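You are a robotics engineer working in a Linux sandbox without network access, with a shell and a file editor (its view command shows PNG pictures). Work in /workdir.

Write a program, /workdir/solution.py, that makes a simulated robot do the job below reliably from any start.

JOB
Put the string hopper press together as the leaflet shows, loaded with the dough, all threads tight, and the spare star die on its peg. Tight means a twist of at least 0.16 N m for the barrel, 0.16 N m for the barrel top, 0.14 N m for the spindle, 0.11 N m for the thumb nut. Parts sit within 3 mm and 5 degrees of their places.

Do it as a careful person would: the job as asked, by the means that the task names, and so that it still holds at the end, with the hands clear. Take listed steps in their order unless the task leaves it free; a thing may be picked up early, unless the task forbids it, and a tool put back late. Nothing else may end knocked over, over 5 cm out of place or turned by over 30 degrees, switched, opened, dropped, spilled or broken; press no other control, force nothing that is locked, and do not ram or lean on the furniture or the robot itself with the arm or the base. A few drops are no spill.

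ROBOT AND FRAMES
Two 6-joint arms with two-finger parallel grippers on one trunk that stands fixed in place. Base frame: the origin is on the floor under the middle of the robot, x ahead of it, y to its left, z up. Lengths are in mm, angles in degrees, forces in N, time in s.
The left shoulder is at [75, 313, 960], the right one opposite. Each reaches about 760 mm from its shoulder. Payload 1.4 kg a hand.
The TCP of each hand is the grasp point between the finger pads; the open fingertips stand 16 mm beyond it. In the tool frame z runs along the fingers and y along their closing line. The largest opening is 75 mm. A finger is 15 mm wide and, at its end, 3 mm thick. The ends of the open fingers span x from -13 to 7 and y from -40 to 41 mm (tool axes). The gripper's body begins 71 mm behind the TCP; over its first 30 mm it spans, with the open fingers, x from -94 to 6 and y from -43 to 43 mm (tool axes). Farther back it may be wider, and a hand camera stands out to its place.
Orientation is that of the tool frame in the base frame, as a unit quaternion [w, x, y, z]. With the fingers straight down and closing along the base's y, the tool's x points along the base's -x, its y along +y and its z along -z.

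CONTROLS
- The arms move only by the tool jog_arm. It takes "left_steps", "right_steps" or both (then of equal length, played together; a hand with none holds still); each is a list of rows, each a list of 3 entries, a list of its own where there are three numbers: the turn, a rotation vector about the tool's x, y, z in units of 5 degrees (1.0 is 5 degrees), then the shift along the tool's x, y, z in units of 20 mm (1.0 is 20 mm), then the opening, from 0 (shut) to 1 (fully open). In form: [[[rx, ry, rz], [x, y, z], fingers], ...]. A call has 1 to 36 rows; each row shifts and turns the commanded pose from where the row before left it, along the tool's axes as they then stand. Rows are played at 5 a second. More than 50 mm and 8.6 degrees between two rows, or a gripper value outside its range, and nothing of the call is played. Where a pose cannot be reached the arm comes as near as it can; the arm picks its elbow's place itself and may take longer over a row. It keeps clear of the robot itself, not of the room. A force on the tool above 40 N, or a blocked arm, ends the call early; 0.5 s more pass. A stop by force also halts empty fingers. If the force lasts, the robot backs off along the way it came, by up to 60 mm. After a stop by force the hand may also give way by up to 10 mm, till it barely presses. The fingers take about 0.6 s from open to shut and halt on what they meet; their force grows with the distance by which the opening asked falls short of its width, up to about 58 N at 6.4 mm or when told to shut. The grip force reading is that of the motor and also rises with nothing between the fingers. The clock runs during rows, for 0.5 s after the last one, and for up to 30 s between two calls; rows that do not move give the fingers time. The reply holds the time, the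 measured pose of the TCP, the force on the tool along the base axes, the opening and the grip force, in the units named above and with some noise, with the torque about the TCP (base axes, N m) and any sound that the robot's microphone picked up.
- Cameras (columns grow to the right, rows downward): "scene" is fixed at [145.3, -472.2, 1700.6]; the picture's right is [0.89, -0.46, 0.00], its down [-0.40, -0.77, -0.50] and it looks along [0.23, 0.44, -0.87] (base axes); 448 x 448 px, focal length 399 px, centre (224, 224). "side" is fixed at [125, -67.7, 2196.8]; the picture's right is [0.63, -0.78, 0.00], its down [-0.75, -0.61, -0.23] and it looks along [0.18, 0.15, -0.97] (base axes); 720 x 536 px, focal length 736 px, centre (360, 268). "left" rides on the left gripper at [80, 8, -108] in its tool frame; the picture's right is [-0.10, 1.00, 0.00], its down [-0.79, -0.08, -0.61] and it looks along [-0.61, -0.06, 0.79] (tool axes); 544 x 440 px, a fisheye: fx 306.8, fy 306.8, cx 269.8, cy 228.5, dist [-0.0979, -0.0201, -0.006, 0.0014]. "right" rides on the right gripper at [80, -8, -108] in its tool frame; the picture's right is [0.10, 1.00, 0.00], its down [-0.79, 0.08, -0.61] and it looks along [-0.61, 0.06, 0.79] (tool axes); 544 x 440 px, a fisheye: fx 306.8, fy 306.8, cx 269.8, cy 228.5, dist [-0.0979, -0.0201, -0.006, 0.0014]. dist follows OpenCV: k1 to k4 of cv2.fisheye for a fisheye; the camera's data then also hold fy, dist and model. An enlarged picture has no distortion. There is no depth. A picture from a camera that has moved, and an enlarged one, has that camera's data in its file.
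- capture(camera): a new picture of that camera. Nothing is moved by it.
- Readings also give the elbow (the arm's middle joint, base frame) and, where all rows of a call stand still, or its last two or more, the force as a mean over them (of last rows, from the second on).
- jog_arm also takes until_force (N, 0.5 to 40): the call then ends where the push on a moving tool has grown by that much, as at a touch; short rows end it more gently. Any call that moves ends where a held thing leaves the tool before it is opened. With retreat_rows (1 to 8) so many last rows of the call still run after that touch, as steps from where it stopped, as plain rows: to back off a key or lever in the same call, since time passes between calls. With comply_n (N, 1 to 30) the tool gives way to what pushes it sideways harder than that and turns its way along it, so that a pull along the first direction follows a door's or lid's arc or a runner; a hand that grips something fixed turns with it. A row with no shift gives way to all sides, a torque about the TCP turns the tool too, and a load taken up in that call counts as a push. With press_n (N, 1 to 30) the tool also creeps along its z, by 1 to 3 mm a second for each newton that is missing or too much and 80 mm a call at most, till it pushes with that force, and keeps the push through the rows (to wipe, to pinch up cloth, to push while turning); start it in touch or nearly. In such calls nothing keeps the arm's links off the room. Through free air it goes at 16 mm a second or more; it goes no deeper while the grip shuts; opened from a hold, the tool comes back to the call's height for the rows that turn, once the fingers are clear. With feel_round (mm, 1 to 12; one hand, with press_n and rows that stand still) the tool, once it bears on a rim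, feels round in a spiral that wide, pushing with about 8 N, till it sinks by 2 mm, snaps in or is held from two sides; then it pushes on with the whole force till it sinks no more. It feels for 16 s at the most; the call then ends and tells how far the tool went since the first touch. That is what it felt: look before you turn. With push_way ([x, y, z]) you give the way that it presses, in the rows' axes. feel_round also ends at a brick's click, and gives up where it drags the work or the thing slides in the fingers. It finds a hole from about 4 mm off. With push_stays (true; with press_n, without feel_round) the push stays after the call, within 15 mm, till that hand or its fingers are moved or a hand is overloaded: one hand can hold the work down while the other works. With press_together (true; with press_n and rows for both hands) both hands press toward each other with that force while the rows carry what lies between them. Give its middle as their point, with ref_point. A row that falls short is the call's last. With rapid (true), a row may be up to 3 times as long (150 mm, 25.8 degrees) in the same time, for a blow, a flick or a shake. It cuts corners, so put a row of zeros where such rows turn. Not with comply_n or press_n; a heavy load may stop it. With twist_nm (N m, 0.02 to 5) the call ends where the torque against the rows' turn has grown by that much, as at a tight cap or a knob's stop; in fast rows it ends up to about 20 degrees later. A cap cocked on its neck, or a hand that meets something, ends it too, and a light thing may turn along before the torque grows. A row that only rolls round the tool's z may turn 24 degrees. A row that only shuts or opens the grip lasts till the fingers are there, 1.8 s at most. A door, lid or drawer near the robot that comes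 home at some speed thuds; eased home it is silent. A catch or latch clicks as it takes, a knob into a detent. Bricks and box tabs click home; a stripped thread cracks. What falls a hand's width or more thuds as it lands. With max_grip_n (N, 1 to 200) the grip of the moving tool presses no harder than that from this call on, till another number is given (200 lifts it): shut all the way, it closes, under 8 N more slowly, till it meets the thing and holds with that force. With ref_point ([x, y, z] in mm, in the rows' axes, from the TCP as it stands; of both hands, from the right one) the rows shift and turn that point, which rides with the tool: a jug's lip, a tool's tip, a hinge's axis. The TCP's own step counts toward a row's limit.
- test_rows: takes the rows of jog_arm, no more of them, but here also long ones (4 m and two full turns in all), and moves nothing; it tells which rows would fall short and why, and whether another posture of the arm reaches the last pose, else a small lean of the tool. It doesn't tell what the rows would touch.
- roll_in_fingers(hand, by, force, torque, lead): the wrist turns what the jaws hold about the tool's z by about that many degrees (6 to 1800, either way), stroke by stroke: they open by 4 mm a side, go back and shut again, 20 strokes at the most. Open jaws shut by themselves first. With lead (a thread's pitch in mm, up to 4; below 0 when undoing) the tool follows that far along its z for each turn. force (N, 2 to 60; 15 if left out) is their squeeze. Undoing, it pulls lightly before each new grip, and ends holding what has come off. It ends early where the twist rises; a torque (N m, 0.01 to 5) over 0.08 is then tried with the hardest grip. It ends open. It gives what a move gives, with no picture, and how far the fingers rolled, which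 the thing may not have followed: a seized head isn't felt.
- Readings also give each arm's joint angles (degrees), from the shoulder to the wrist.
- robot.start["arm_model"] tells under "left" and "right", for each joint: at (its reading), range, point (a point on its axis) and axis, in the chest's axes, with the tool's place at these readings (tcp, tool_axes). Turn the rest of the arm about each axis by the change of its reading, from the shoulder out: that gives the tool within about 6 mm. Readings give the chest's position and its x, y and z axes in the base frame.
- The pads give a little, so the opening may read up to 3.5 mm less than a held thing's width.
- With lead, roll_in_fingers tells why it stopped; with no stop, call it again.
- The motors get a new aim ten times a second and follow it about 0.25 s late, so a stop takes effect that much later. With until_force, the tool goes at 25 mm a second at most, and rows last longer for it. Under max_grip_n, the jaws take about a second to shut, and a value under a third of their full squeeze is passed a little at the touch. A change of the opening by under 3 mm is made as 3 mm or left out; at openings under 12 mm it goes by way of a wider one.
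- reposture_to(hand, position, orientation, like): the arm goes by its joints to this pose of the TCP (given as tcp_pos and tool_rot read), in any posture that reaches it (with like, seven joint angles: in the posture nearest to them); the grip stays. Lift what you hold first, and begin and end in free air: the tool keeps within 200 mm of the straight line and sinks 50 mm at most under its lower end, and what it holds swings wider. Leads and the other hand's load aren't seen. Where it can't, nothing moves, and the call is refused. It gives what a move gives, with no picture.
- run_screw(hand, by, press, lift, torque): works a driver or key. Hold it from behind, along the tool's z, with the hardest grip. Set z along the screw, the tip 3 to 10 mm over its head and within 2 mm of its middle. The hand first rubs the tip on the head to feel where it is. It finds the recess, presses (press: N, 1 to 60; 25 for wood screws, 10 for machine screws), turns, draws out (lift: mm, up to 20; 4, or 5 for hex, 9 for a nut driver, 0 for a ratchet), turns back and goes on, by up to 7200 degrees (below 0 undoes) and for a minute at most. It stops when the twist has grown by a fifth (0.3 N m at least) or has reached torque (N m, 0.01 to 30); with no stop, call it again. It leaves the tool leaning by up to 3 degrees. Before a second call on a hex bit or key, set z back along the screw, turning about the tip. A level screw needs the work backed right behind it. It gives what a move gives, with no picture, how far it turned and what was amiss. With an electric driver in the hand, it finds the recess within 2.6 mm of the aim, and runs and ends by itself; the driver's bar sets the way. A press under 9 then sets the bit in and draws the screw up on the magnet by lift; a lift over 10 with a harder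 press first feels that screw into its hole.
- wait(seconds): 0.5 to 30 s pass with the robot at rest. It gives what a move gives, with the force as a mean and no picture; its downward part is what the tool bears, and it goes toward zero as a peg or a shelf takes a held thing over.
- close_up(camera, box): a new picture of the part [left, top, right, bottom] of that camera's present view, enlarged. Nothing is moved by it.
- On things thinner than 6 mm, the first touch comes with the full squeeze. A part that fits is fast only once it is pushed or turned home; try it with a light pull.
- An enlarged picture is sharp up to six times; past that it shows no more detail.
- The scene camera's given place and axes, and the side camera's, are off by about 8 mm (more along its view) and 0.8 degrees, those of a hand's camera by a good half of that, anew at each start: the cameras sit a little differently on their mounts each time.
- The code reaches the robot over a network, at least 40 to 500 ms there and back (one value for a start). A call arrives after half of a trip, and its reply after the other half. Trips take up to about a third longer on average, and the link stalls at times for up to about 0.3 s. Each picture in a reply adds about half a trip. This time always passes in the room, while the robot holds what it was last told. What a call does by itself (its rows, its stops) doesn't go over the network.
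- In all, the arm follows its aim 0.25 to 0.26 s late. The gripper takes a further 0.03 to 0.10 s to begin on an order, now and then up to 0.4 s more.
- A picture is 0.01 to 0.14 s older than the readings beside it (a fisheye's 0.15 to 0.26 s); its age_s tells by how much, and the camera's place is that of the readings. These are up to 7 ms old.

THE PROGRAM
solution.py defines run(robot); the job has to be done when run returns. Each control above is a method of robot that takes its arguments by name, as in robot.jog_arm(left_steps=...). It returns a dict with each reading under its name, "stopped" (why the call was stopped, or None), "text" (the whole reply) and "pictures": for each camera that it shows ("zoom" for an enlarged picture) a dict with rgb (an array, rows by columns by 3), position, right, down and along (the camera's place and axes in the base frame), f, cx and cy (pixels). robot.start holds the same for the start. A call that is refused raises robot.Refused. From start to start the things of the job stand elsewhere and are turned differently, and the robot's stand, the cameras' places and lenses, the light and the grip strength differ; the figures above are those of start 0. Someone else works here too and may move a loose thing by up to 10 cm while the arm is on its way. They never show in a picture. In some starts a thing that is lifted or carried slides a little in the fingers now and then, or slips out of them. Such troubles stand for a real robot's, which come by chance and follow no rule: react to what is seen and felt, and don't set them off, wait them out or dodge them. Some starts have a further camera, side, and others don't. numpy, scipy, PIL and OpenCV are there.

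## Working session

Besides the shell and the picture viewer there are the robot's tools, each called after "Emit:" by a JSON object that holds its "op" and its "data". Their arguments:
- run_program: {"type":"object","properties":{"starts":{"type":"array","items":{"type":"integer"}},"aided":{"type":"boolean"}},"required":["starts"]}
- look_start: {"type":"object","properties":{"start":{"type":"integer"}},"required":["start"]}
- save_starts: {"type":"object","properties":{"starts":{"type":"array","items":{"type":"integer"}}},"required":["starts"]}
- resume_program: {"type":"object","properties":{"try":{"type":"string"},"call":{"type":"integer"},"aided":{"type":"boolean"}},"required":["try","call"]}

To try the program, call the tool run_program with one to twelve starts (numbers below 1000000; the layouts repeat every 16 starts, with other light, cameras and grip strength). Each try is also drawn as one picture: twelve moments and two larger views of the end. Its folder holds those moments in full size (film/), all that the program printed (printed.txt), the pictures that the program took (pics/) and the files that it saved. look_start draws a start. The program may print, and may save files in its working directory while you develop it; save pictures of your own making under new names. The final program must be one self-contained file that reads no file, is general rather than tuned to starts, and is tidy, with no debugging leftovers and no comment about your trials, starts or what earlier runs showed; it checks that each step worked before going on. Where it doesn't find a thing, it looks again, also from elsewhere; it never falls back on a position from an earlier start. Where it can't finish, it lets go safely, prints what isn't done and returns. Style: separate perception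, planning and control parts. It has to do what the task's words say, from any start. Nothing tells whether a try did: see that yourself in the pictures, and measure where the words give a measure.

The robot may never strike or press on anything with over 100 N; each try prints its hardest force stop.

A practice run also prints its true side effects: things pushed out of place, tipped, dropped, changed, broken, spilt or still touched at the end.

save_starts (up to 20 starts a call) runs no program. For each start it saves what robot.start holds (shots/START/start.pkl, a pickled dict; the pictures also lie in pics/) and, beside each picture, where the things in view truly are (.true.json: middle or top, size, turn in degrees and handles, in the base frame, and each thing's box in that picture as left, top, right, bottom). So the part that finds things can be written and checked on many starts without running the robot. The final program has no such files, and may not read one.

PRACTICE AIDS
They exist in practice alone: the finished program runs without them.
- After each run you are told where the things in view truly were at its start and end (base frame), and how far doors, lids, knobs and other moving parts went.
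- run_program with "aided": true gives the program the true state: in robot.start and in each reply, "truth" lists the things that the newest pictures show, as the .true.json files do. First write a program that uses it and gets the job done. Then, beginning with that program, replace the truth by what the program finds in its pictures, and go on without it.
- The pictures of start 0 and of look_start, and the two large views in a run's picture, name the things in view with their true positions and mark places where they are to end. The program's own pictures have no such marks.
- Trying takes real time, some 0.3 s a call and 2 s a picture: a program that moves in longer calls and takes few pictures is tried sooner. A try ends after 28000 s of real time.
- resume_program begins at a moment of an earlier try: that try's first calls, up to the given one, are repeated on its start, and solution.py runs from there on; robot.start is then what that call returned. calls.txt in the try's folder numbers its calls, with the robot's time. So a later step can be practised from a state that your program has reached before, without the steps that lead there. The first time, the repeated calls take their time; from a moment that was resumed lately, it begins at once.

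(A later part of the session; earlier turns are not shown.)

```bash
cd /workdir; cat src/60_job.py
```

```text
# ======================================================================
# Control: the job
# ======================================================================

# Looks at the stand from which an arm learns its errors: distance, turn, tilt and roll.
LESSONS = ((290, 0, 10, 0), (250, 55, 5, 0), (330, 25, 30, 12), (250, -55, 5, 0),
           (330, -25, 30, -12), (220, 0, 20, 0))
# Places to look for parts from: ahead, aside of the stand's first place, and the hand's turn.
SURVEY_SPOTS = ((470, 265, 0), (470, 200, 25), (520, 320, -25), (380, 265, 0), (400, 60, 0))
# The tray on which each part is looked for first.
TRAYS = {kind: "left" if kind in (STAR_DIE, BRASS_DIE, DOUGH, TOP) else "right" for kind in PARTS}
ATTEMPTS = 6
DRAG = 11.0             # about what it takes to slide the stand
SCREW_PUSH = 2.0
LAST_STRETCH = 45.0     # the end of a thread, which is turned in small steps
FIRM_TWIST = 1.8 * max(kind.tight for kind in PARTS)


class Job:
    def __init__(self, robot):
        self.robot = robot
        chest = pose(robot.start["chest position"])
        reckoner = Reckoner({side: Chain(robot.start["arm_model"][side], chest) for side in SIDES})
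        self.arms = {side: Arm(robot, side, reckoner) for side in SIDES}
        self.world = World(reckoner)
        self.middle = 0.0       # the y of the stand as it was found, between the two trays
        self.parked = set()

    # Getting about

    def travel(self, arm, joints):
        """Takes the arm through free air to a posture."""
        if joints is None:
            raise Trouble("a pose is out of reach")
        self.parked.discard(arm)
        self.check(arm.follow(free_path(self.world, arm, joints)))

    def slide(self, arm, goal, speed=12.0, **options):
        """Takes the hand straight to a pose."""
        self.check(arm.follow(straight_path(arm, goal), speed, **options))

    @staticmethod
    def check(stopped):
        if stopped:
            raise Trouble(f"a move was stopped: {stopped}")

    def park(self, arm):
        yaw = 25 * np.sign(arm.foot[1])
        tip = arm.foot * (1, 1, 0) + 270 * heading(yaw) + UP * (self.world.table + 230)
        if arm not in self.parked:
            self.travel(arm, reach(arm, hand_pose(tip, yaw, 10)))
            self.parked.add(arm)

    def make_room(self, arm):
        """Takes the other arm out of this one's way."""
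        for other in self.arms.values():
            if other is not arm:
                self.park(other)

    def back_out(self, arm, distance=30.0):
        """Draws the open hand back along its fingers."""
        self.slide(arm, shifted(arm.tool, -distance * arm.tool[:3, 2]))

    # Getting to know the table

    def spot_stand(self):
        """Finds the stand roughly, in the pictures at hand or else from new places."""
        world, pictures = self.world, self.robot.start["pictures"]
        frame = world.find_stand(
            *(View(picture) for name, picture in pictures.items() if name not in SIDES),
            *(arm.place_view(View(pictures[side])) for side, arm in self.arms.items()))
        for arm in self.arms.values():
            if frame is None:
                self.travel(arm, vantage(world, arm, np.array([480, 0, world.table]), 400))
                frame = world.find_stand(arm.look())
                self.park(arm)
        if frame is None:
            raise Trouble("the stand is not to be seen")
        world.reckoner.put_stand(frame)

    def see_press(self, arm, points, doubted=None, slide=4.0):
        """Looks at the press and corrects the hand's pose by it, searching for it if need be."""
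        world = self.world
        view = arm.look(points if not arm.held else np.vstack([points, *arm.load().hulls()]))
        if arm.held and not fit_hold(arm, view, [world.press()]):
            raise Trouble(f"the {arm.held.name} is not to be seen in the hand")
        if world.fix_hand(arm, view, doubted, slide):
            return view
        view = arm.look() if view.dist is None else view
        if world.fix_hand(arm, view, doubted, slide, world.find_stand(view)):
            return view
        raise Trouble("the stand is not to be seen")

    def learn_arm(self, arm):
        """Looks at the stand from several sides, which shows the arm's and the camera's errors."""
        world, mounted, learnt = self.world, False, 0
        arm.asked_gap = FULL_GAP
        for distance, *stance in LESSONS:
            joints = vantage(world, arm, apply(world.stand, (PLATE[0], 0, 30)), distance, *stance)
            if joints is None:
                continue
            self.travel(arm, joints)
            if not mounted:
                fingers = np.vstack([finger_cut(i, FULL_GAP, side) for i in (0, 1) for side in (-1, 1)])
                mounted = fit_camera_mount(arm, arm.look(apply(arm.tool, 1.2 * fingers)))
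            if mounted and not learnt:
                view = arm.look()
                world.fix_hand(arm, view, slide=20, guess=world.find_stand(view))
            if mounted:
                self.see_press(arm, np.vstack(world.press().hulls()), slide=20 if learnt < 3 else 8)
                learnt += 1
        if learnt < 3:
            raise Trouble(f"the {arm.side} arm could not be measured")

    def survey(self, arm, kinds):
        """Looks over the table from one place after another till these parts are found."""
        world, side = self.world, np.sign(arm.foot[1])
        for x, y, turn in SURVEY_SPOTS:
            point = np.array([x, self.middle + side * y, world.table])
            joints = vantage(world, arm, point, 370, side * turn, tilt=5, below=24)
            if joints is not None:
                self.travel(arm, joints)
                view = arm.look()
                world.map_bare_table(view)
                world.find_parts(view)
                if all(map(world.knows, kinds)):
                    return

    def prepare(self):
        world = self.world
        self.spot_stand()
        self.middle = world.stand[1, 3]
        for arm in self.arms.values():
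            self.park(arm)
        for arm in self.arms.values():
            self.learn_arm(arm)
            self.travel(arm, vantage(world, arm, world.stand[:3, 3] - (110, 0, 0), 370, 0, 0, 0, 20))
            world.map_bare_table(arm.look())
            self.survey(arm, [kind for kind in PARTS if TRAYS[kind] == arm.side])
            self.park(arm)

    def drag_stand(self, shift):
        """Takes the stand by its ring and slides it over the table."""
        world = self.world
        target = world.stand[:3, 3] + shift
        arm = min(self.arms.values(), key=lambda arm: norm(arm.foot - world.stand[:3, 3]))
        tip = apply(world.stand, UP * STAND.grip)
        cost, yaw, tilt = min((*best_yaw(world, arm, tip, rate_yaws(arm, tip), tilt, FULL_GAP, 35),
                               tilt) for tilt in TILTS[2:])
        if yaw is None:
            raise Trouble("the stand cannot be reached")
        arm.asked_gap = FULL_GAP
        self.make_room(arm)
        self.travel(arm, reach(arm, hand_pose(tip + UP * 30, yaw, tilt)))
        self.see_press(arm, around(tip, 70))
        if norm(apply(world.stand, UP * STAND.grip) - tip) > 20:
            raise Trouble("the stand is not where it was")
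        # The fingers reach round the ring a little, so that the pull wedges it between them.
        behind = -8 * heading(yaw) * (heading(yaw) @ unit(shift))
        goal = hand_pose(apply(world.stand, UP * STAND.grip) + behind, yaw, tilt)
        self.slide(arm, shifted(goal, UP * 6))
        arm.settle(goal, FINGERTIP, across=2, height=1.5)
        if arm.grip(STAND):
            grasp = inverse(arm.tool) @ world.stand
            shift = (target - world.stand[:3, 3]) * (1, 1, 0)
            arm.pull(straight_path(arm, shifted(arm.tool, shift), 18), DRAG * unit(shift))
            world.reckoner.put_stand(arm.tool @ grasp)
        arm.set_gap(FULL_GAP)
        self.back_out(arm, 40)
        self.see_press(arm, around(apply(world.stand, UP * 40), 90), slide=8)

    def draw_stand_near(self):
        """Slides the stand toward the robot, where both hands can work on it from above."""
        for _ in range(5):
            shift = plan_drag(self.world, self.arms)
            if shift is None:
                return
            try:
                self.drag_stand(shift)
            except Trouble as trouble:
                print(f"Taking the stand again: {trouble}.")
                self.step_back()

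    # Taking a part

    def see_part(self, arm, kind, slide=10.0):
        points = np.vstack(Group(kind.shapes, self.world.loose[kind]).hulls())
        view = arm.look(np.vstack([points + slide + 3, points - slide - 3]))
        if not self.world.fix_part(view, kind, slide):
            self.world.refute(kind)
            raise Trouble(f"the {kind.name} is not where it was")

    def locate(self, kind):
        """Searches the table for a part, on its own tray first."""
        for arm in sorted(self.arms.values(), key=lambda arm: arm.side != TRAYS[kind]):
            if not self.world.knows(kind):
                self.make_room(arm)
                self.survey(arm, [kind])
        if kind not in self.world.loose:
            raise Trouble(f"the {kind.name} is not to be seen")

    def take(self, kind):
        """Picks a part up, and returns the arm that holds it."""
        world = self.world
        arm, tilt, yaw = plan_grasp(world, self.arms.values(), kind)
        self.make_room(arm)

        def grasp(above=0.0):
            return hand_pose(apply(world.loose[kind], UP * (grip_height(kind, tilt) + above)), yaw, tilt)

        arm.asked_gap = open_gap(kind)
        self.travel(arm, reach(arm, grasp(hover_height(kind))))
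        self.see_part(arm, kind)
        arm.settle(grasp(hover_height(kind)), FINGERTIP, across=3, height=8, lean=3)
        self.slide(arm, grasp(1.0))
        for _ in range(3):
            arm.settle(grasp(), FINGERTIP, across=1.3, height=kind.leeway, rounds=8)
            self.see_part(arm, kind, slide=3)
            miss = arm.miss(grasp(), FINGERTIP)
            if norm(miss[:2]) < 2.0 and abs(miss[2]) < kind.leeway + 0.5:
                break
        if not arm.grip(kind):
            raise Trouble(f"the fingers did not close on the {kind.name}")
        hold = inverse(arm.tool) @ pose(world.remove(kind)[:3, 3], UP * hand_yaw(arm.tool))
        hold[1, 3] -= apply(hold, UP * kind.grip)[1]
        arm.held, arm.hold, arm.first_hold = kind, hold, hold
        self.slide(arm, shifted(arm.tool, UP * (35 if kind.holder else 18)))
        return arm

    # Bringing it to its seat

    def over_seat(self, kind, level):
        """The point over a part's seat at this height from the table."""
        return apply(self.world.stand, (*kind.seat[:2], level))

    def level(self, arm):
        """The height of the held part's underside from the table."""
        return arm.load().position[2] - self.world.table

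    def bring(self, arm, yaw):
        """Carries the part to some way over its mouth, and looks at the two."""
        kind = arm.held
        self.travel(arm, reach(arm, carrying_pose(arm, self.over_seat(kind, kind.mouth + RISE), yaw)))
        self.see_press(arm, around(self.over_seat(kind, kind.mouth - 20), 70))

    def line_up(self, arm, yaw, mouth, above=4.0, falling=False):
        """Holds the part so that sinking, or falling, takes it to a mouth. Tells if it is so."""
        kind, spot = arm.held, self.over_seat(arm.held, mouth)

        def goal(level):
            way = -UP if falling else arm.sinking(arm.hold[:3, 3])[0]
            return carrying_pose(arm, self.over_seat(kind, mouth) - way * (level - mouth), yaw)

        if abs(self.level(arm) - mouth - above) > 3:
            self.slide(arm, goal(mouth + above + 1))
        for _ in range(5):
            arm.settle(goal(mouth + above), arm.hold[:3, 3], across=2.5, height=1.8, rounds=6)
            arm.settle(goal(self.level(arm)), arm.hold[:3, 3], 0.75 * kind.play, 3, 3, rounds=8)
            self.see_press(arm, around(spot, 50), slide=0)
            miss = arm.miss(goal(self.level(arm)), arm.hold[:3, 3])
            if norm(miss[:2]) < kind.play or (self.level(arm) < mouth - 1 and not falling):
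                return True
        return False

    def enter(self, arm, yaw, mouth, depth):
        """Lowers the part by some depth into or over a mouth, again and again till it goes."""
        kind, spot = arm.held, self.over_seat(arm.held, mouth)
        for _ in range(6):
            self.line_up(arm, yaw, mouth)
            self.check(arm.sink(self.level(arm) - mouth + depth + 1.5))
            self.see_press(arm, around(spot, 50), slide=0)
            if self.level(arm) < mouth - 0.45 * depth:
                return
            self.check(arm.sink(-4))
        raise Trouble(f"the {kind.name} does not go in")

    def put_in(self, arm, yaw):
        """Takes the part from over its mouth down to where it is let go or its thread begins."""
        kind = arm.held
        if kind is BRASS_DIE:
            # The fingers cannot follow it into its recess, so it falls the last little way.
            over_tips = (arm.load().position - apply(arm.tool, FINGERTIP))[2]
            if not self.line_up(arm, yaw, kind.mouth + max(over_tips, 0), 2.5, falling=True):
                raise Trouble(f"the {kind.name} does not come to rest over its recess")
            return
        self.enter(arm, yaw, kind.mouth, min(kind.mouth - kind.release, 6))
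        if kind is HANDLE:
            self.enter(arm, yaw, SQUARE_MOUTH, SQUARE_MOUTH - kind.release)
        elif self.level(arm) > kind.release + 2.5:
            self.slide(arm, carrying_pose(arm, self.over_seat(kind, kind.release), yaw), speed=6)

    def place(self, arm, shunned):
        """Puts the held part in, starts its thread if it has one, and lets go."""
        world, kind = self.world, arm.held
        tilt = hand_tilt(carrying_pose(arm, arm.load().position, hand_yaw(arm.tool)))
        yaw = plan_seating(world, arm, kind, tilt, shunned)[1]
        if yaw is None:
            raise Trouble(f"the {kind.name} cannot be brought to its place")
        shunned.append(yaw)
        self.bring(arm, yaw)
        self.put_in(arm, yaw)
        level = self.start_thread(arm) if kind.pitch else kind.seat[2]
        facing = yaw_of(inverse(world.stand) @ arm.load().pose)
        world.fitted[kind] = upright(*kind.seat[:2], level, facing)
        arm.held = None
        arm.set_gap(kind.width + 10)
        self.back_out(arm)

    def confirm(self, arm, kind):
        """Looks whether a part that was let go lies in its seat, from other sides if in doubt."""
        world, point = self.world, self.over_seat(kind, kind.release)
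        for turn in (None, 30, -30):
            if turn:
                self.travel(arm, vantage(world, arm, point, 240, turn, below=6))
            frame, seated = world.find_in_seat(self.see_press(arm, around(point, 60), kind), kind)
            if seated:
                return
        self.doubt(kind, frame)

    def doubt(self, kind, miss):
        del self.world.fitted[kind]
        raise Trouble(f"the {kind.name} is not in its seat")

    # Threads

    def turn(self, arm, aim, angle, pitch=0.0, push=0.0, **options):
        """Turns the hand about the press's axis, from the pose it aims at, along a thread.

        Returns the new aim and the angle that was turned, which is less after a stop.
        """
        def screwed(by):
            return shifted(turned(aim, UP * by, self.world.stand[:3, 3]), UP * by * pitch / 360)

        angles = np.linspace(0, angle, 2 + int(abs(angle) / 8))
        if arm.swing([screwed(by) for by in angles], push, **options):
            angle = angle / 2 + wrap(hand_yaw(arm.tool) - hand_yaw(aim) - angle / 2)
        return screwed(angle), angle

    def start_thread(self, arm):
        """Gives the held part its first stroke. Returns the height at which that leaves it."""
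        kind = arm.held
        aim = carrying_pose(arm, self.over_seat(kind, kind.release), hand_yaw(arm.tool))
        stroke = max(stroke_range(self.world, arm, aim)[0], -LONGEST_STROKE)
        angle = self.turn(arm, aim, stroke, kind.pitch, SCREW_PUSH, twist_nm=0.15)[1]
        if not arm.feels(kind) or angle > 0.5 * stroke:
            raise Trouble(f"the {kind.name} does not take its thread")
        arm.relax()
        return kind.release + angle * kind.pitch / 360

    def grip_point(self, kind):
        return apply(self.world.stand @ self.world.fitted[kind], UP * kind.grip)

    def see_thread(self, arm, kind):
        view = self.see_press(arm, around(self.grip_point(kind) - UP * 20, 60), kind)
        if not self.world.fix_height(view, kind):
            self.doubt(kind, None)

    def grip_anew(self, arm, kind, yaw, tilt, look):
        """Turns the open hand round a part on its thread to a bearing, and grips the part."""
        tip = self.grip_point(kind) + UP * 3 * (kind is NUT)
        now = hand_yaw(arm.tool), hand_tilt(arm.tool)
        change = np.array([wrap(yaw - now[0] - 90) + 90, tilt - now[1]])
        shares = np.linspace(0, 1, 2 + int(norm(change) / 8))
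        self.check(arm.swing([hand_pose(tip, *(now + share * change)) for share in shares]))
        if look:
            self.see_thread(arm, kind)
        arm.settle(hand_pose(self.grip_point(kind), yaw, tilt), FINGERTIP, across=2.5,
                   height=kind.leeway + 1, lean=3, rounds=4)
        if not arm.grip(kind):
            raise Trouble(f"the fingers did not close on the {kind.name}")

    def tighten(self, arm, kind, stroke, idle):
        """Turns on in small steps till the twist is firm, or as firm as grip and stand allow.

        idle is what the twist reads in free turning. Tells if the part is tight.
        """
        aim, twists = arm.tool, [0.0]
        while stroke < 0:
            aim, angle = self.turn(arm, aim, -4 if twists[-1] < 0.06 else -2, kind.pitch)
            stroke -= min(angle, -1)
            twists.append(arm.twist - idle)
            reached = np.convolve(twists, (0.5, 0.5), "valid")
            yielding = len(reached) > 8 and reached[-6:].max() < reached[:-6].max() + 0.02
            if reached[-1] > FIRM_TWIST or (yielding and reached.max() > 1.3 * kind.tight):
                self.turn(arm, aim, 1.5, kind.pitch)
                return True
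        return False

    def screw_home(self, kind):
        """Turns a part down its thread stroke by stroke with the nearer arm, and tightens it."""
        world, frame = self.world, self.world.fitted[kind]
        arm = min(self.arms.values(), key=lambda arm: norm(arm.foot - world.stand[:3, 3]))
        self.make_room(arm)
        running, tightening = (plan_strokes(world, arm, self.grip_point(kind), wanted)
                               for wanted in (180, 60))
        start = hand_pose(self.grip_point(kind), running[2] - 20, running[0])
        arm.asked_gap = open_gap(kind)
        self.travel(arm, reach(arm, shifted(start, -hover_height(kind) * start[:3, 2])))
        self.see_thread(arm, kind)
        self.slide(arm, hand_pose(self.grip_point(kind) + UP * 2, running[2] - 20, running[0]))
        idle, tight = [], False
        for count in range(60):
            left = (frame[2, 3] - kind.seat[2]) * 360 / kind.pitch - LAST_STRETCH
            tilt, low, high = running if left > 10 else tightening
            if left <= 10:
                high = min(high, (low + high) / 2 + 40)
            self.grip_anew(arm, kind, high, tilt, look=count % 4 == 3)
            if left > 10:
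                stroke = max(low - high, -left)
                angle = self.turn(arm, arm.tool, stroke, kind.pitch, twist_nm=0.15)[1]
                frame[2, 3] += angle * kind.pitch / 360
                if angle == stroke:
                    idle.append(arm.twist)
            else:
                tight = self.tighten(arm, kind, low - high, np.median(idle or [0.08]))
            arm.set_gap(kind.width + 14)
            if tight:
                break
        else:
            raise Trouble(f"the {kind.name} does not get tight")
        frame[2, 3] = kind.seat[2]
        self.back_out(arm, 20)
        self.confirm(arm, kind)
        if kind is SPINDLE:
            self.read_square(arm)
        self.back_out(arm, 15)

    def read_square(self, arm):
        """Finds how the spindle's square stands, first roughly and then facing one of its sides."""
        world = self.world
        square = around(apply(world.stand @ world.fitted[SPINDLE], UP * 72), 25)
        world.fix_square(arm.look(square))
        facing = yaw_of(world.stand @ world.fitted[SPINDLE]) - outward(arm, world.stand[:3, 3])
        angle = wrap(outward(arm, world.stand[:3, 3]) + wrap(facing, 90) - hand_yaw(arm.tool))
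        self.turn(arm, arm.tool, np.clip(angle, *stroke_range(world, arm, arm.tool)))
        world.fix_square(arm.look(square))

    # The job as a whole

    def step_back(self):
        """Brings the hands into free air after a mishap. A part that is still held stays so."""
        for arm in self.arms.values():
            if arm in self.parked:
                continue
            arm.relax()
            if arm.held and not arm.feels(arm.held):
                arm.held = None
            with suppress(Trouble):
                if arm.held:
                    level = self.level(arm)
                    self.slide(arm, shifted(arm.tool, UP * np.clip(arm.held.mouth + 10 - level, 5, 50)))
                else:
                    arm.set_gap(max(arm.asked_gap, arm.gap + 10))
                    self.back_out(arm)

    def fit(self, kind):
        """Fits one part, going on from wherever a mishap leaves it."""
        world, shunned = self.world, []
        for attempt in range(1, ATTEMPTS + 1):
            try:
                if kind not in world.fitted:
                    arm = next((arm for arm in self.arms.values() if arm.held), None)
                    if not arm and kind not in world.loose:
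                        self.locate(kind)
                    arm = arm or self.take(kind)
                    self.place(arm, shunned)
                    if not kind.pitch:
                        self.confirm(arm, kind)
                if kind.pitch:
                    self.screw_home(kind)
                return
            except Trouble as trouble:
                if attempt == ATTEMPTS:
                    raise
                print(f"Trying the {kind.name} again: {trouble}.")
                self.step_back()

    def withdraw(self):
        self.step_back()
        for arm in self.arms.values():
            with suppress(Trouble):
                self.park(arm)


def run(robot):
    job, open_parts = Job(robot), list(PARTS)
    try:
        job.prepare()
        job.draw_stand_near()
        while open_parts:
            job.fit(open_parts[0])
            del open_parts[0]
        print("The press is together, and the star die is on its peg.")
    except (Trouble, robot.Refused) as trouble:
        print(f"Stopped: {trouble}. Not done:", ", ".join(kind.name for kind in open_parts))
    job.withdraw()
```

```bash
cd /workdir; cat src/30_fit.py src/32_search.py
```

```text
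# ======================================================================
# Perception: pictures, and fitting models to their edges
# ======================================================================

PIXEL_MIDDLE = 0.5
FIELD_ANGLE = 1.25      # radians off a camera's axis up to which its lens model is trusted
EDGE_CONTRAST = 12.0
FAINTEST_EDGE = 0.2
EDGE_NOISE = 1.2        # pixels


def camera_pose(picture):
    axes = np.array([picture["right"], picture["down"], picture["along"]], float).T
    return pose(picture["position"], Rotation.from_matrix(axes).as_matrix())


def pick_pixels(image, pixels):
    """The image's channels at pixels of any array shape, interpolated."""
    flat = np.asarray(pixels, np.float32).reshape(-1, 2)
    padded = np.resize(flat, (len(flat) // 512 + 1, 512, 2))
    values = cv2.remap(image, padded, None, cv2.INTER_LINEAR, borderMode=cv2.BORDER_REPLICATE)
    values = values.reshape(len(padded) * 512, -1)
    return values[:len(flat)].reshape(*pixels.shape[:-1], values.shape[1])


def ramp(values, low, high):
    return np.clip((values - low) / (high - low), 0, 1)


class View:
    """A picture, with the pose of its camera and the things known to stand before it."""

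    def __init__(self, picture, frame=None):
        self.rgb = picture["rgb"]
        self.height, self.width = self.rgb.shape[:2]
        self.f = float(picture["f"])
        self.centre = np.array([picture["cx"], picture["cy"]], float) - PIXEL_MIDDLE
        self.dist = np.array(picture["dist"], float) if "dist" in picture else None
        self.pose = camera_pose(picture) if frame is None else frame
        self.screens = []
        self.smoothed, self.classes = {}, {}

    @property
    def eye(self):
        return self.pose[:3, 3]

    def bend(self, angle):
        k1, k2, k3, k4 = self.dist
        square = angle * angle
        return angle * (1 + square * (k1 + square * (k2 + square * (k3 + square * k4))))

    def project(self, points):
        """Pixels of points in the base frame; far outside the picture for those not in sight."""
        local = apply(inverse(self.pose), np.atleast_2d(points))
        radial = np.maximum(np.hypot(local[:, 0], local[:, 1]), 1e-9)
        angle = np.arctan2(radial, local[:, 2])
        limited = np.minimum(angle, FIELD_ANGLE)
        spread = np.tan(limited) if self.dist is None else self.bend(limited)
        spread = np.where(angle > FIELD_ANGLE, 20.0, spread)
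        return self.centre + local[:, :2] * (self.f * spread / radial)[:, None]

    def rays(self, pixels):
        flat = (np.atleast_2d(pixels) - self.centre) / self.f
        if self.dist is not None:
            radial = np.maximum(np.linalg.norm(flat, axis=1), 1e-9)
            angles = np.linspace(0, FIELD_ANGLE, 200)
            flat = flat * (np.tan(np.interp(radial, self.bend(angles), angles)) / radial)[:, None]
        return unit(np.c_[flat, np.ones(len(flat))]) @ self.pose[:3, :3].T

    def on_level(self, pixels, z):
        """Where the sight lines through these pixels meet the height z."""
        rays = self.rays(pixels)
        return self.eye + rays * ((z - self.eye[2]) / np.minimum(rays[:, 2], -1e-6))[:, None]

    def inside(self, pixels, margin=2):
        return ((pixels >= margin) & (pixels <= (self.width - 1 - margin,
                                                 self.height - 1 - margin))).all(-1)

    def shows(self, points):
        return self.inside(self.project(points)) & ~Group(self.screens).hides(points, self.eye)

    def scale(self, point):
        """Pixels for a millimetre at this point."""
        return self.f / norm(point - self.eye)

    def sample(self, pixels, blur=0.8):
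        """Colours at these pixels, with the dark tones stretched."""
        if blur not in self.smoothed:
            tones = 100 * np.log(self.rgb.astype(np.float32) + 60)
            self.smoothed[blur] = cv2.GaussianBlur(tones, (0, 0), blur)
        return pick_pixels(self.smoothed[blur], pixels)

    def colour(self, *names):
        """How much each pixel belongs to one of these colour classes, from 0 to 1."""
        if not self.classes:
            rgb = cv2.GaussianBlur(self.rgb.astype(np.float32), (0, 0), 0.8) + 4
            hue, saturation, value = cv2.split(cv2.cvtColor(rgb, cv2.COLOR_RGB2HSV))
            hue = wrap(hue)
            green = ramp(rgb[..., 1] / np.maximum(rgb[..., 0], rgb[..., 2]), 1.04, 1.10)
            self.classes = {
                "green": green * ramp(value, 35, 55),
                "red": ramp(abs(hue - 3), 15, 9) * ramp(saturation, 0.32, 0.45),
                "wood": ramp(abs(hue - 22), 15, 10) * ramp(saturation, 0.3, 0.4),
                "brass": ramp(abs(hue - 43), 22, 15) * ramp(saturation, 0.36, 0.5),
                "pale": ramp(saturation, 0.34, 0.24) * ramp(value, 100, 135) * (1 - green)}
        return np.max([self.classes[name] for name in names], 0).astype(np.float32)

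    def stencil(self, *names):
        """The same view, with these colour classes white and all else black."""
        view = copy(self)
        view.rgb, view.smoothed = np.dstack([200 * self.colour(*names)] * 3), {}
        return view

    @cached_property
    def blind(self):
        """The pixels in which the hand or what it holds is in the way."""
        size = (self.width // 6, self.height // 6)
        pixels = (np.stack(np.meshgrid(*map(np.arange, size)), -1).reshape(-1, 2) + 0.5) * 6
        hidden = Group(self.screens).hides(self.eye + 400 * self.rays(pixels), self.eye)
        mask = cv2.dilate(hidden.reshape(size[::-1]).astype(np.float32), np.ones((2, 2)))
        return cv2.resize(mask, (self.width, self.height))

    def silhouette(self, body):
        mask = np.zeros((self.height, self.width), np.uint8)
        for hull in body.hulls():
            corners = np.round(16 * self.project(hull)).astype(np.int32)
            cv2.fillConvexPoly(mask, cv2.convexHull(corners), 1, cv2.LINE_8, 4)
        return mask


class Outline:
    """The edges of one body that one view should show."""

    def __init__(self, view, body, obstacles=(), spacing=5.0):
        self.view, self.body = view, body
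        step = max(spacing / view.scale(body.position), 0.5)
        points, tangents = body.edges(view.eye, step)
        seen = view.inside(view.project(points), 4)
        seen[seen] = ~Group([body, *obstacles]).hides(points[seen], view.eye)
        self.points = apply(inverse(body.pose), points[seen])
        self.tangents = tangents[seen] @ body.pose[:3, :3]

    def __len__(self):
        return len(self.points)

    def place(self):
        """The edge points in the base frame, their pixels, and the edges' normals there."""
        points = apply(self.body.pose, self.points)
        pixels = self.view.project(points)
        ahead = self.view.project(points + 0.1 * self.tangents @ self.body.pose[:3, :3].T)
        along = unit(ahead - pixels)
        return points, pixels, np.c_[-along[:, 1], along[:, 0]]

    def contrast(self, pixels, normals, blur):
        """How strongly the picture changes across the edges at these pixels, from 0 to 1."""
        along = normals[..., ::-1] * (1, -1) * 1.5 * blur
        change = sum(self.view.sample(pixels + 0.7 * blur * normals + k * along, blur)
                     - self.view.sample(pixels - 0.7 * blur * normals + k * along, blur)
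                     for k in (-1, 1))
        strength = np.linalg.norm(change, axis=-1) / 2
        return strength / (strength + EDGE_CONTRAST) * self.view.inside(pixels)

    def offsets(self, reach):
        """For each point, the way along its normal to the likeliest edge, and its worth."""
        _, pixels, normals = self.place()
        blur = 0.8 if reach < 5 else 1.4 if reach < 10 else 2.4
        count = np.ceil(reach / blur * 1.6)
        steps = np.arange(-count, count + 1) * blur / 1.6
        strength = self.contrast(pixels[:, None] + steps[:, None] * normals[:, None],
                                 normals[:, None], blur)
        before, middle, after = strength[:, :-2], strength[:, 1:-1], strength[:, 2:]
        peak = (middle >= before) & (middle > after) & (middle > FAINTEST_EDGE)
        way = steps[1:-1] + (blur / 3.2) * (before - after) / np.minimum(
            before - 2 * middle + after, -1e-6)
        merit = np.where(peak, middle * np.exp(-2.0 * (steps[1:-1] / reach) ** 2), 0)
        rows, best = np.arange(len(pixels)), merit.argmax(1)
        return way[rows, best] * peak[rows, best], (middle * peak)[rows, best]

    def support(self, reach=2.0):
        """The share of the edge points that have an edge of the picture close by."""
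        if len(self) < 8:
            return 0.0
        way, worth = self.offsets(max(reach, 2.0) + 1)
        return float(np.mean((worth > 0) & (np.abs(way) < reach)))

    def best_shift(self, reach):
        """The shift in the picture, up to reach pixels, that suits the edges best."""
        _, pixels, normals = self.place()
        every = slice(None, None, max(1, len(pixels) // 150))
        shift = np.zeros(2)
        while reach > 2:
            blur = 0.8 if reach < 12 else 1.4 if reach < 24 else 2.4
            count = np.ceil(reach / blur / 1.5)
            line = np.arange(-count, count + 1) * blur * 1.5
            grid = shift + np.stack(np.meshgrid(line, line), -1).reshape(-1, 2)
            scores = self.contrast(pixels[every] + grid[:, None], normals[None, every], blur)
            shift = grid[scores.mean(1).argmax()]
            reach = 0 if blur == 0.8 else 2.5 * blur
        return shift


@dataclass
class Fit:
    """Where a body was seen, how surely, and the share of its edges that bear it out."""

    pose: np.ndarray
    covariance: np.ndarray
    support: float


def fit_edges(view, expected, spread, obstacles=(), slide=0.0, reach=8.0, start=None):
    """Moves a body from its expected pose, or from start, till it lies on the picture's edges.

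    spread is the expected pose's covariance, or its six standard deviations. The body is first
    slid across the picture by up to slide mm; then edges are sought up to reach pixels away.
    """
    covariance = np.asarray(spread, float)
    covariance = covariance if covariance.ndim == 2 else np.diag(covariance ** 2)
    prior = np.linalg.inv(covariance)
    body = Group(expected.shapes, expected.pose if start is None else start)
    obstacles = [*view.screens, *obstacles]
    outline = Outline(view, body, obstacles)
    if slide and len(outline) >= 8:
        middle = outline.place()[0].mean(0)
        shift = outline.best_shift(min(slide * view.scale(middle), 90))
        ray = view.rays(view.project(middle) + shift)[0]
        body.pose = shifted(body.pose, view.eye + ray * norm(middle - view.eye) - middle)
    reaches = [r for r in (20, 14, 10, 7, 5, 3, 2, 2) if r <= reach]
    for stage, radius in enumerate(reaches):
        if stage == len(reaches) - 2 or (stage == 0 and slide) or radius == 10:
            outline = Outline(view, body, obstacles)
        if len(outline) < 8:
            return Fit(expected.pose, covariance, 0.0)
        _, pixels, normals = outline.place()
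        way, worth = outline.offsets(radius)
        found = pixels + way[:, None] * normals
        for _ in range(3):
            points = apply(body.pose, outline.points)
            pixels = view.project(points)
            gradient = np.stack([((view.project(points + 0.05 * axis) - pixels) * normals).sum(1)
                                 for axis in np.eye(3)], 1) / 0.05
            rates = np.c_[gradient, np.radians(np.cross(points - body.position, gradient))]
            miss = ((found - pixels) * normals).sum(1)
            weight = worth / (1 + (3 * miss / radius) ** 2) ** 2 / max(EDGE_NOISE, radius / 2) ** 2
            matrix = prior + rates.T @ (rates * weight[:, None])
            vector = prior @ difference(expected.pose, body.pose) + rates.T @ (miss * weight)
            body.pose = nudged(body.pose, np.linalg.solve(matrix, vector))
    return Fit(body.pose, np.linalg.inv(matrix), outline.support())


def fit_in_depth(view, expected, spread, obstacles, slide, enough):
    """Like fit_edges, but from nearer and farther starts too, till the support is enough."""
    sight, best = unit(expected.position - view.eye), None
    for share in (0, -0.5, 0.5, -1, 1):
        start = shifted(expected.pose, share * slide * sight)
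        seen = fit_edges(view, expected, spread, obstacles, slide, 20, start)
        best = seen if best is None or seen.support > best.support else best
        if best.support > enough:
            break
    return best


# ======================================================================
# Perception: searching a picture for a part
# ======================================================================

WORK_AREA = ((120.0, 800.0), (-560.0, 640.0))       # what the arms can reach of the table
SURE = 0.5      # the score over which a sighting needs no other to bear it out


def in_work_area(point):
    return all(low < value < high for value, (low, high) in zip(point, WORK_AREA))


def waiting(kind, frame):
    """The part as it waits to be taken."""
    return Group([*kind.shapes, Group(kind.holder, blank=True)], frame)


def match_colour(view, kind, body, reach=0):
    """Slides the part's silhouette by up to reach pixels to where its colour fills it and ends.

    Returns a score of at most 1, and the shift.
    """
    shape = view.silhouette(Group(kind.patch or kind.shapes, body.pose))
    left, top, width, height = cv2.boundingRect(shape)
    rim = max(2, int(0.12 * np.sqrt(shape.sum())))
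    if not 12 < shape.sum() < 0.5 * shape.size:
        return 0.0, np.zeros(2)
    pad = rim + reach

    def window(image, margin):
        image = cv2.copyMakeBorder(image, pad, pad, pad, pad, cv2.BORDER_CONSTANT, value=0)
        return image[top + pad - margin:top + pad + height + margin,
                     left + pad - margin:left + pad + width + margin].astype(np.float32)

    inner = window(shape, rim)
    outer = cv2.dilate(inner, cv2.getStructuringElement(cv2.MORPH_ELLIPSE, (2 * rim + 1,) * 2)) - inner
    seen = window(1 - view.blind, pad)
    colour = window(view.colour(*kind.colours), pad) * seen
    filled, spilt = (cv2.matchTemplate(colour, mask, cv2.TM_CCORR) / np.maximum(
        cv2.matchTemplate(seen, mask, cv2.TM_CCORR), 0.75 * mask.sum()) for mask in (inner, outer))
    _, score, _, place = cv2.minMaxLoc(filled - spilt)
    return score, np.array(place, float) - reach


def colour_candidates(view, kind, table):
    """Poses at which patches of the part's colour could be the part, the likeliest first."""
    mask = (view.colour(kind.colours[0]) * (1 - view.blind) > 0.5).astype(np.uint8)
    mask = cv2.morphologyEx(mask, cv2.MORPH_CLOSE, np.ones((3, 3)))
    _, _, stats, middles = cv2.connectedComponentsWithStats(mask)
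    lift = UP * kind.height * (0.2 if kind is STAND else 0.7)
    level, found = table + kind.rest + lift[2], []
    for (_, _, width, height, area), middle in zip(stats[1:], middles[1:]):
        spot = view.on_level(middle, level)[0]
        size = view.scale(spot) * kind.radius
        if not in_work_area(spot) or not 0.1 * size < np.sqrt(area) < 3 * size + 60 * view.scale(spot):
            continue
        tried = []
        for yaw in np.arange(0, kind.period, 12) if kind.period > 90 else [0]:
            body = Group(kind.shapes, pose(spot - lift, UP * yaw))
            for reach in (int(max(width / 2, height / 2, size)), 3):
                score, shift = match_colour(view, kind, body, reach)
                moved = view.on_level(view.project(body.position + lift) + shift, level)[0]
                body.pose[:3, 3] = moved - lift
                if score < 0.2:
                    break
            tried.append((score, body.pose))
        found += sorted(tried, key=lambda item: -item[0])[:3]
    return [frame for score, frame in sorted(found, key=lambda item: -item[0]) if score > 0.25]


def rate_sighting(view, kind, frame):
    """How well edges and colour bear out that the part is at this pose, from 0 to 1."""
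    body = waiting(kind, frame)
    score = Outline(view, body, view.screens).support(1.2) * match_colour(view, kind, body, 1)[0]
    if kind.pierced is not None:
        middle, beside = (view.sample(view.project(apply(frame, points))).mean(1) for points in (
            [UP * kind.height], [UP * kind.height + 0.6 * kind.grip.width / 2 * heading(angle)
                                 for angle in range(0, 360, 45)]))
        dark = ramp(np.median(beside) - middle[0], 10, 30)
        score *= 0.5 + 0.5 * (dark if kind.pierced else 1 - dark)
    return max(score, 0)


def search(view, kind, table):
    """Poses at which a loose part may be, each after its score."""
    spread = (15, 15, 5, 0.5, 0.5, 10 if kind.period > 90 else 0.01)
    frames = [fit_edges(view, waiting(kind, frame), spread, reach=5).pose
              for frame in colour_candidates(view, kind, table)[:4]]
    return [(rate_sighting(view, kind, frame), frame) for frame in frames]


def search_stand(view, table):
    """The score and the pose of the likeliest stand, with the camera's pose known only roughly.

    Its plate is first laid on the outline of the red patch, and then tried both ways round.
    """
    spread, patch, best = (25, 25, 22, 3.5, 3.5, 10), view.stencil(*STAND.colours), (0.0, None)
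    half_turn = turned(np.eye(4), UP * 180, np.array([PLATE[0], 0, 0]))
    for frame in colour_candidates(view, STAND, table)[:6]:
        plate = Group([STAND.shapes[0], Group(STAND.shapes[1:], blank=True)], frame)
        for flip in (np.eye(4), half_turn):
            plate.pose = frame = frame @ flip
            for _ in range(2):
                frame = fit_edges(patch, plate, spread, reach=20, start=frame).pose
            seen = fit_edges(view, waiting(STAND, plate.pose), spread, reach=10, start=frame).pose
            best = max(best, (rate_sighting(view, STAND, seen), seen), key=lambda item: item[0])
            if best[0] > 0.65:
                return best
    return best


@dataclass(eq=False)
class Sighting:
    """A place where a part seems to be."""

    kind: Kind
    pose: np.ndarray
    score: float = 1.0

    @property
    def middle(self):
        return apply(self.pose, UP * self.kind.height / 2)

    def repeats(self, other):
        return self.kind is other.kind and norm(self.middle - other.middle) < 20

    def excludes(self, other):
        """Whether the two cannot both be right."""
        room = max(25, 0.75 * (min(self.kind.radius, 31) + min(other.kind.radius, 31)))
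        return self.kind is other.kind or norm((self.middle - other.middle)[:2]) < room or any(
            waiting(a.kind, a.pose).distance([b.middle])[0] < 5 for a, b in ((self, other), (other, self)))


def best_reading(sightings):
    """The sightings that go together and are the surest as a whole."""
    if not sightings:
        return []
    one = np.eye(len(sightings))
    rivals = [one[i] + one[j] for i, a in enumerate(sightings) for j, b in enumerate(sightings[:i])
              if a.excludes(b)]
    chosen = milp([-sighting.score ** 3 for sighting in sightings], integrality=1,
                  constraints=LinearConstraint([*one, *rivals], ub=1)).x
    return [sighting for sighting, share in zip(sightings, chosen) if share > 0.5]
```

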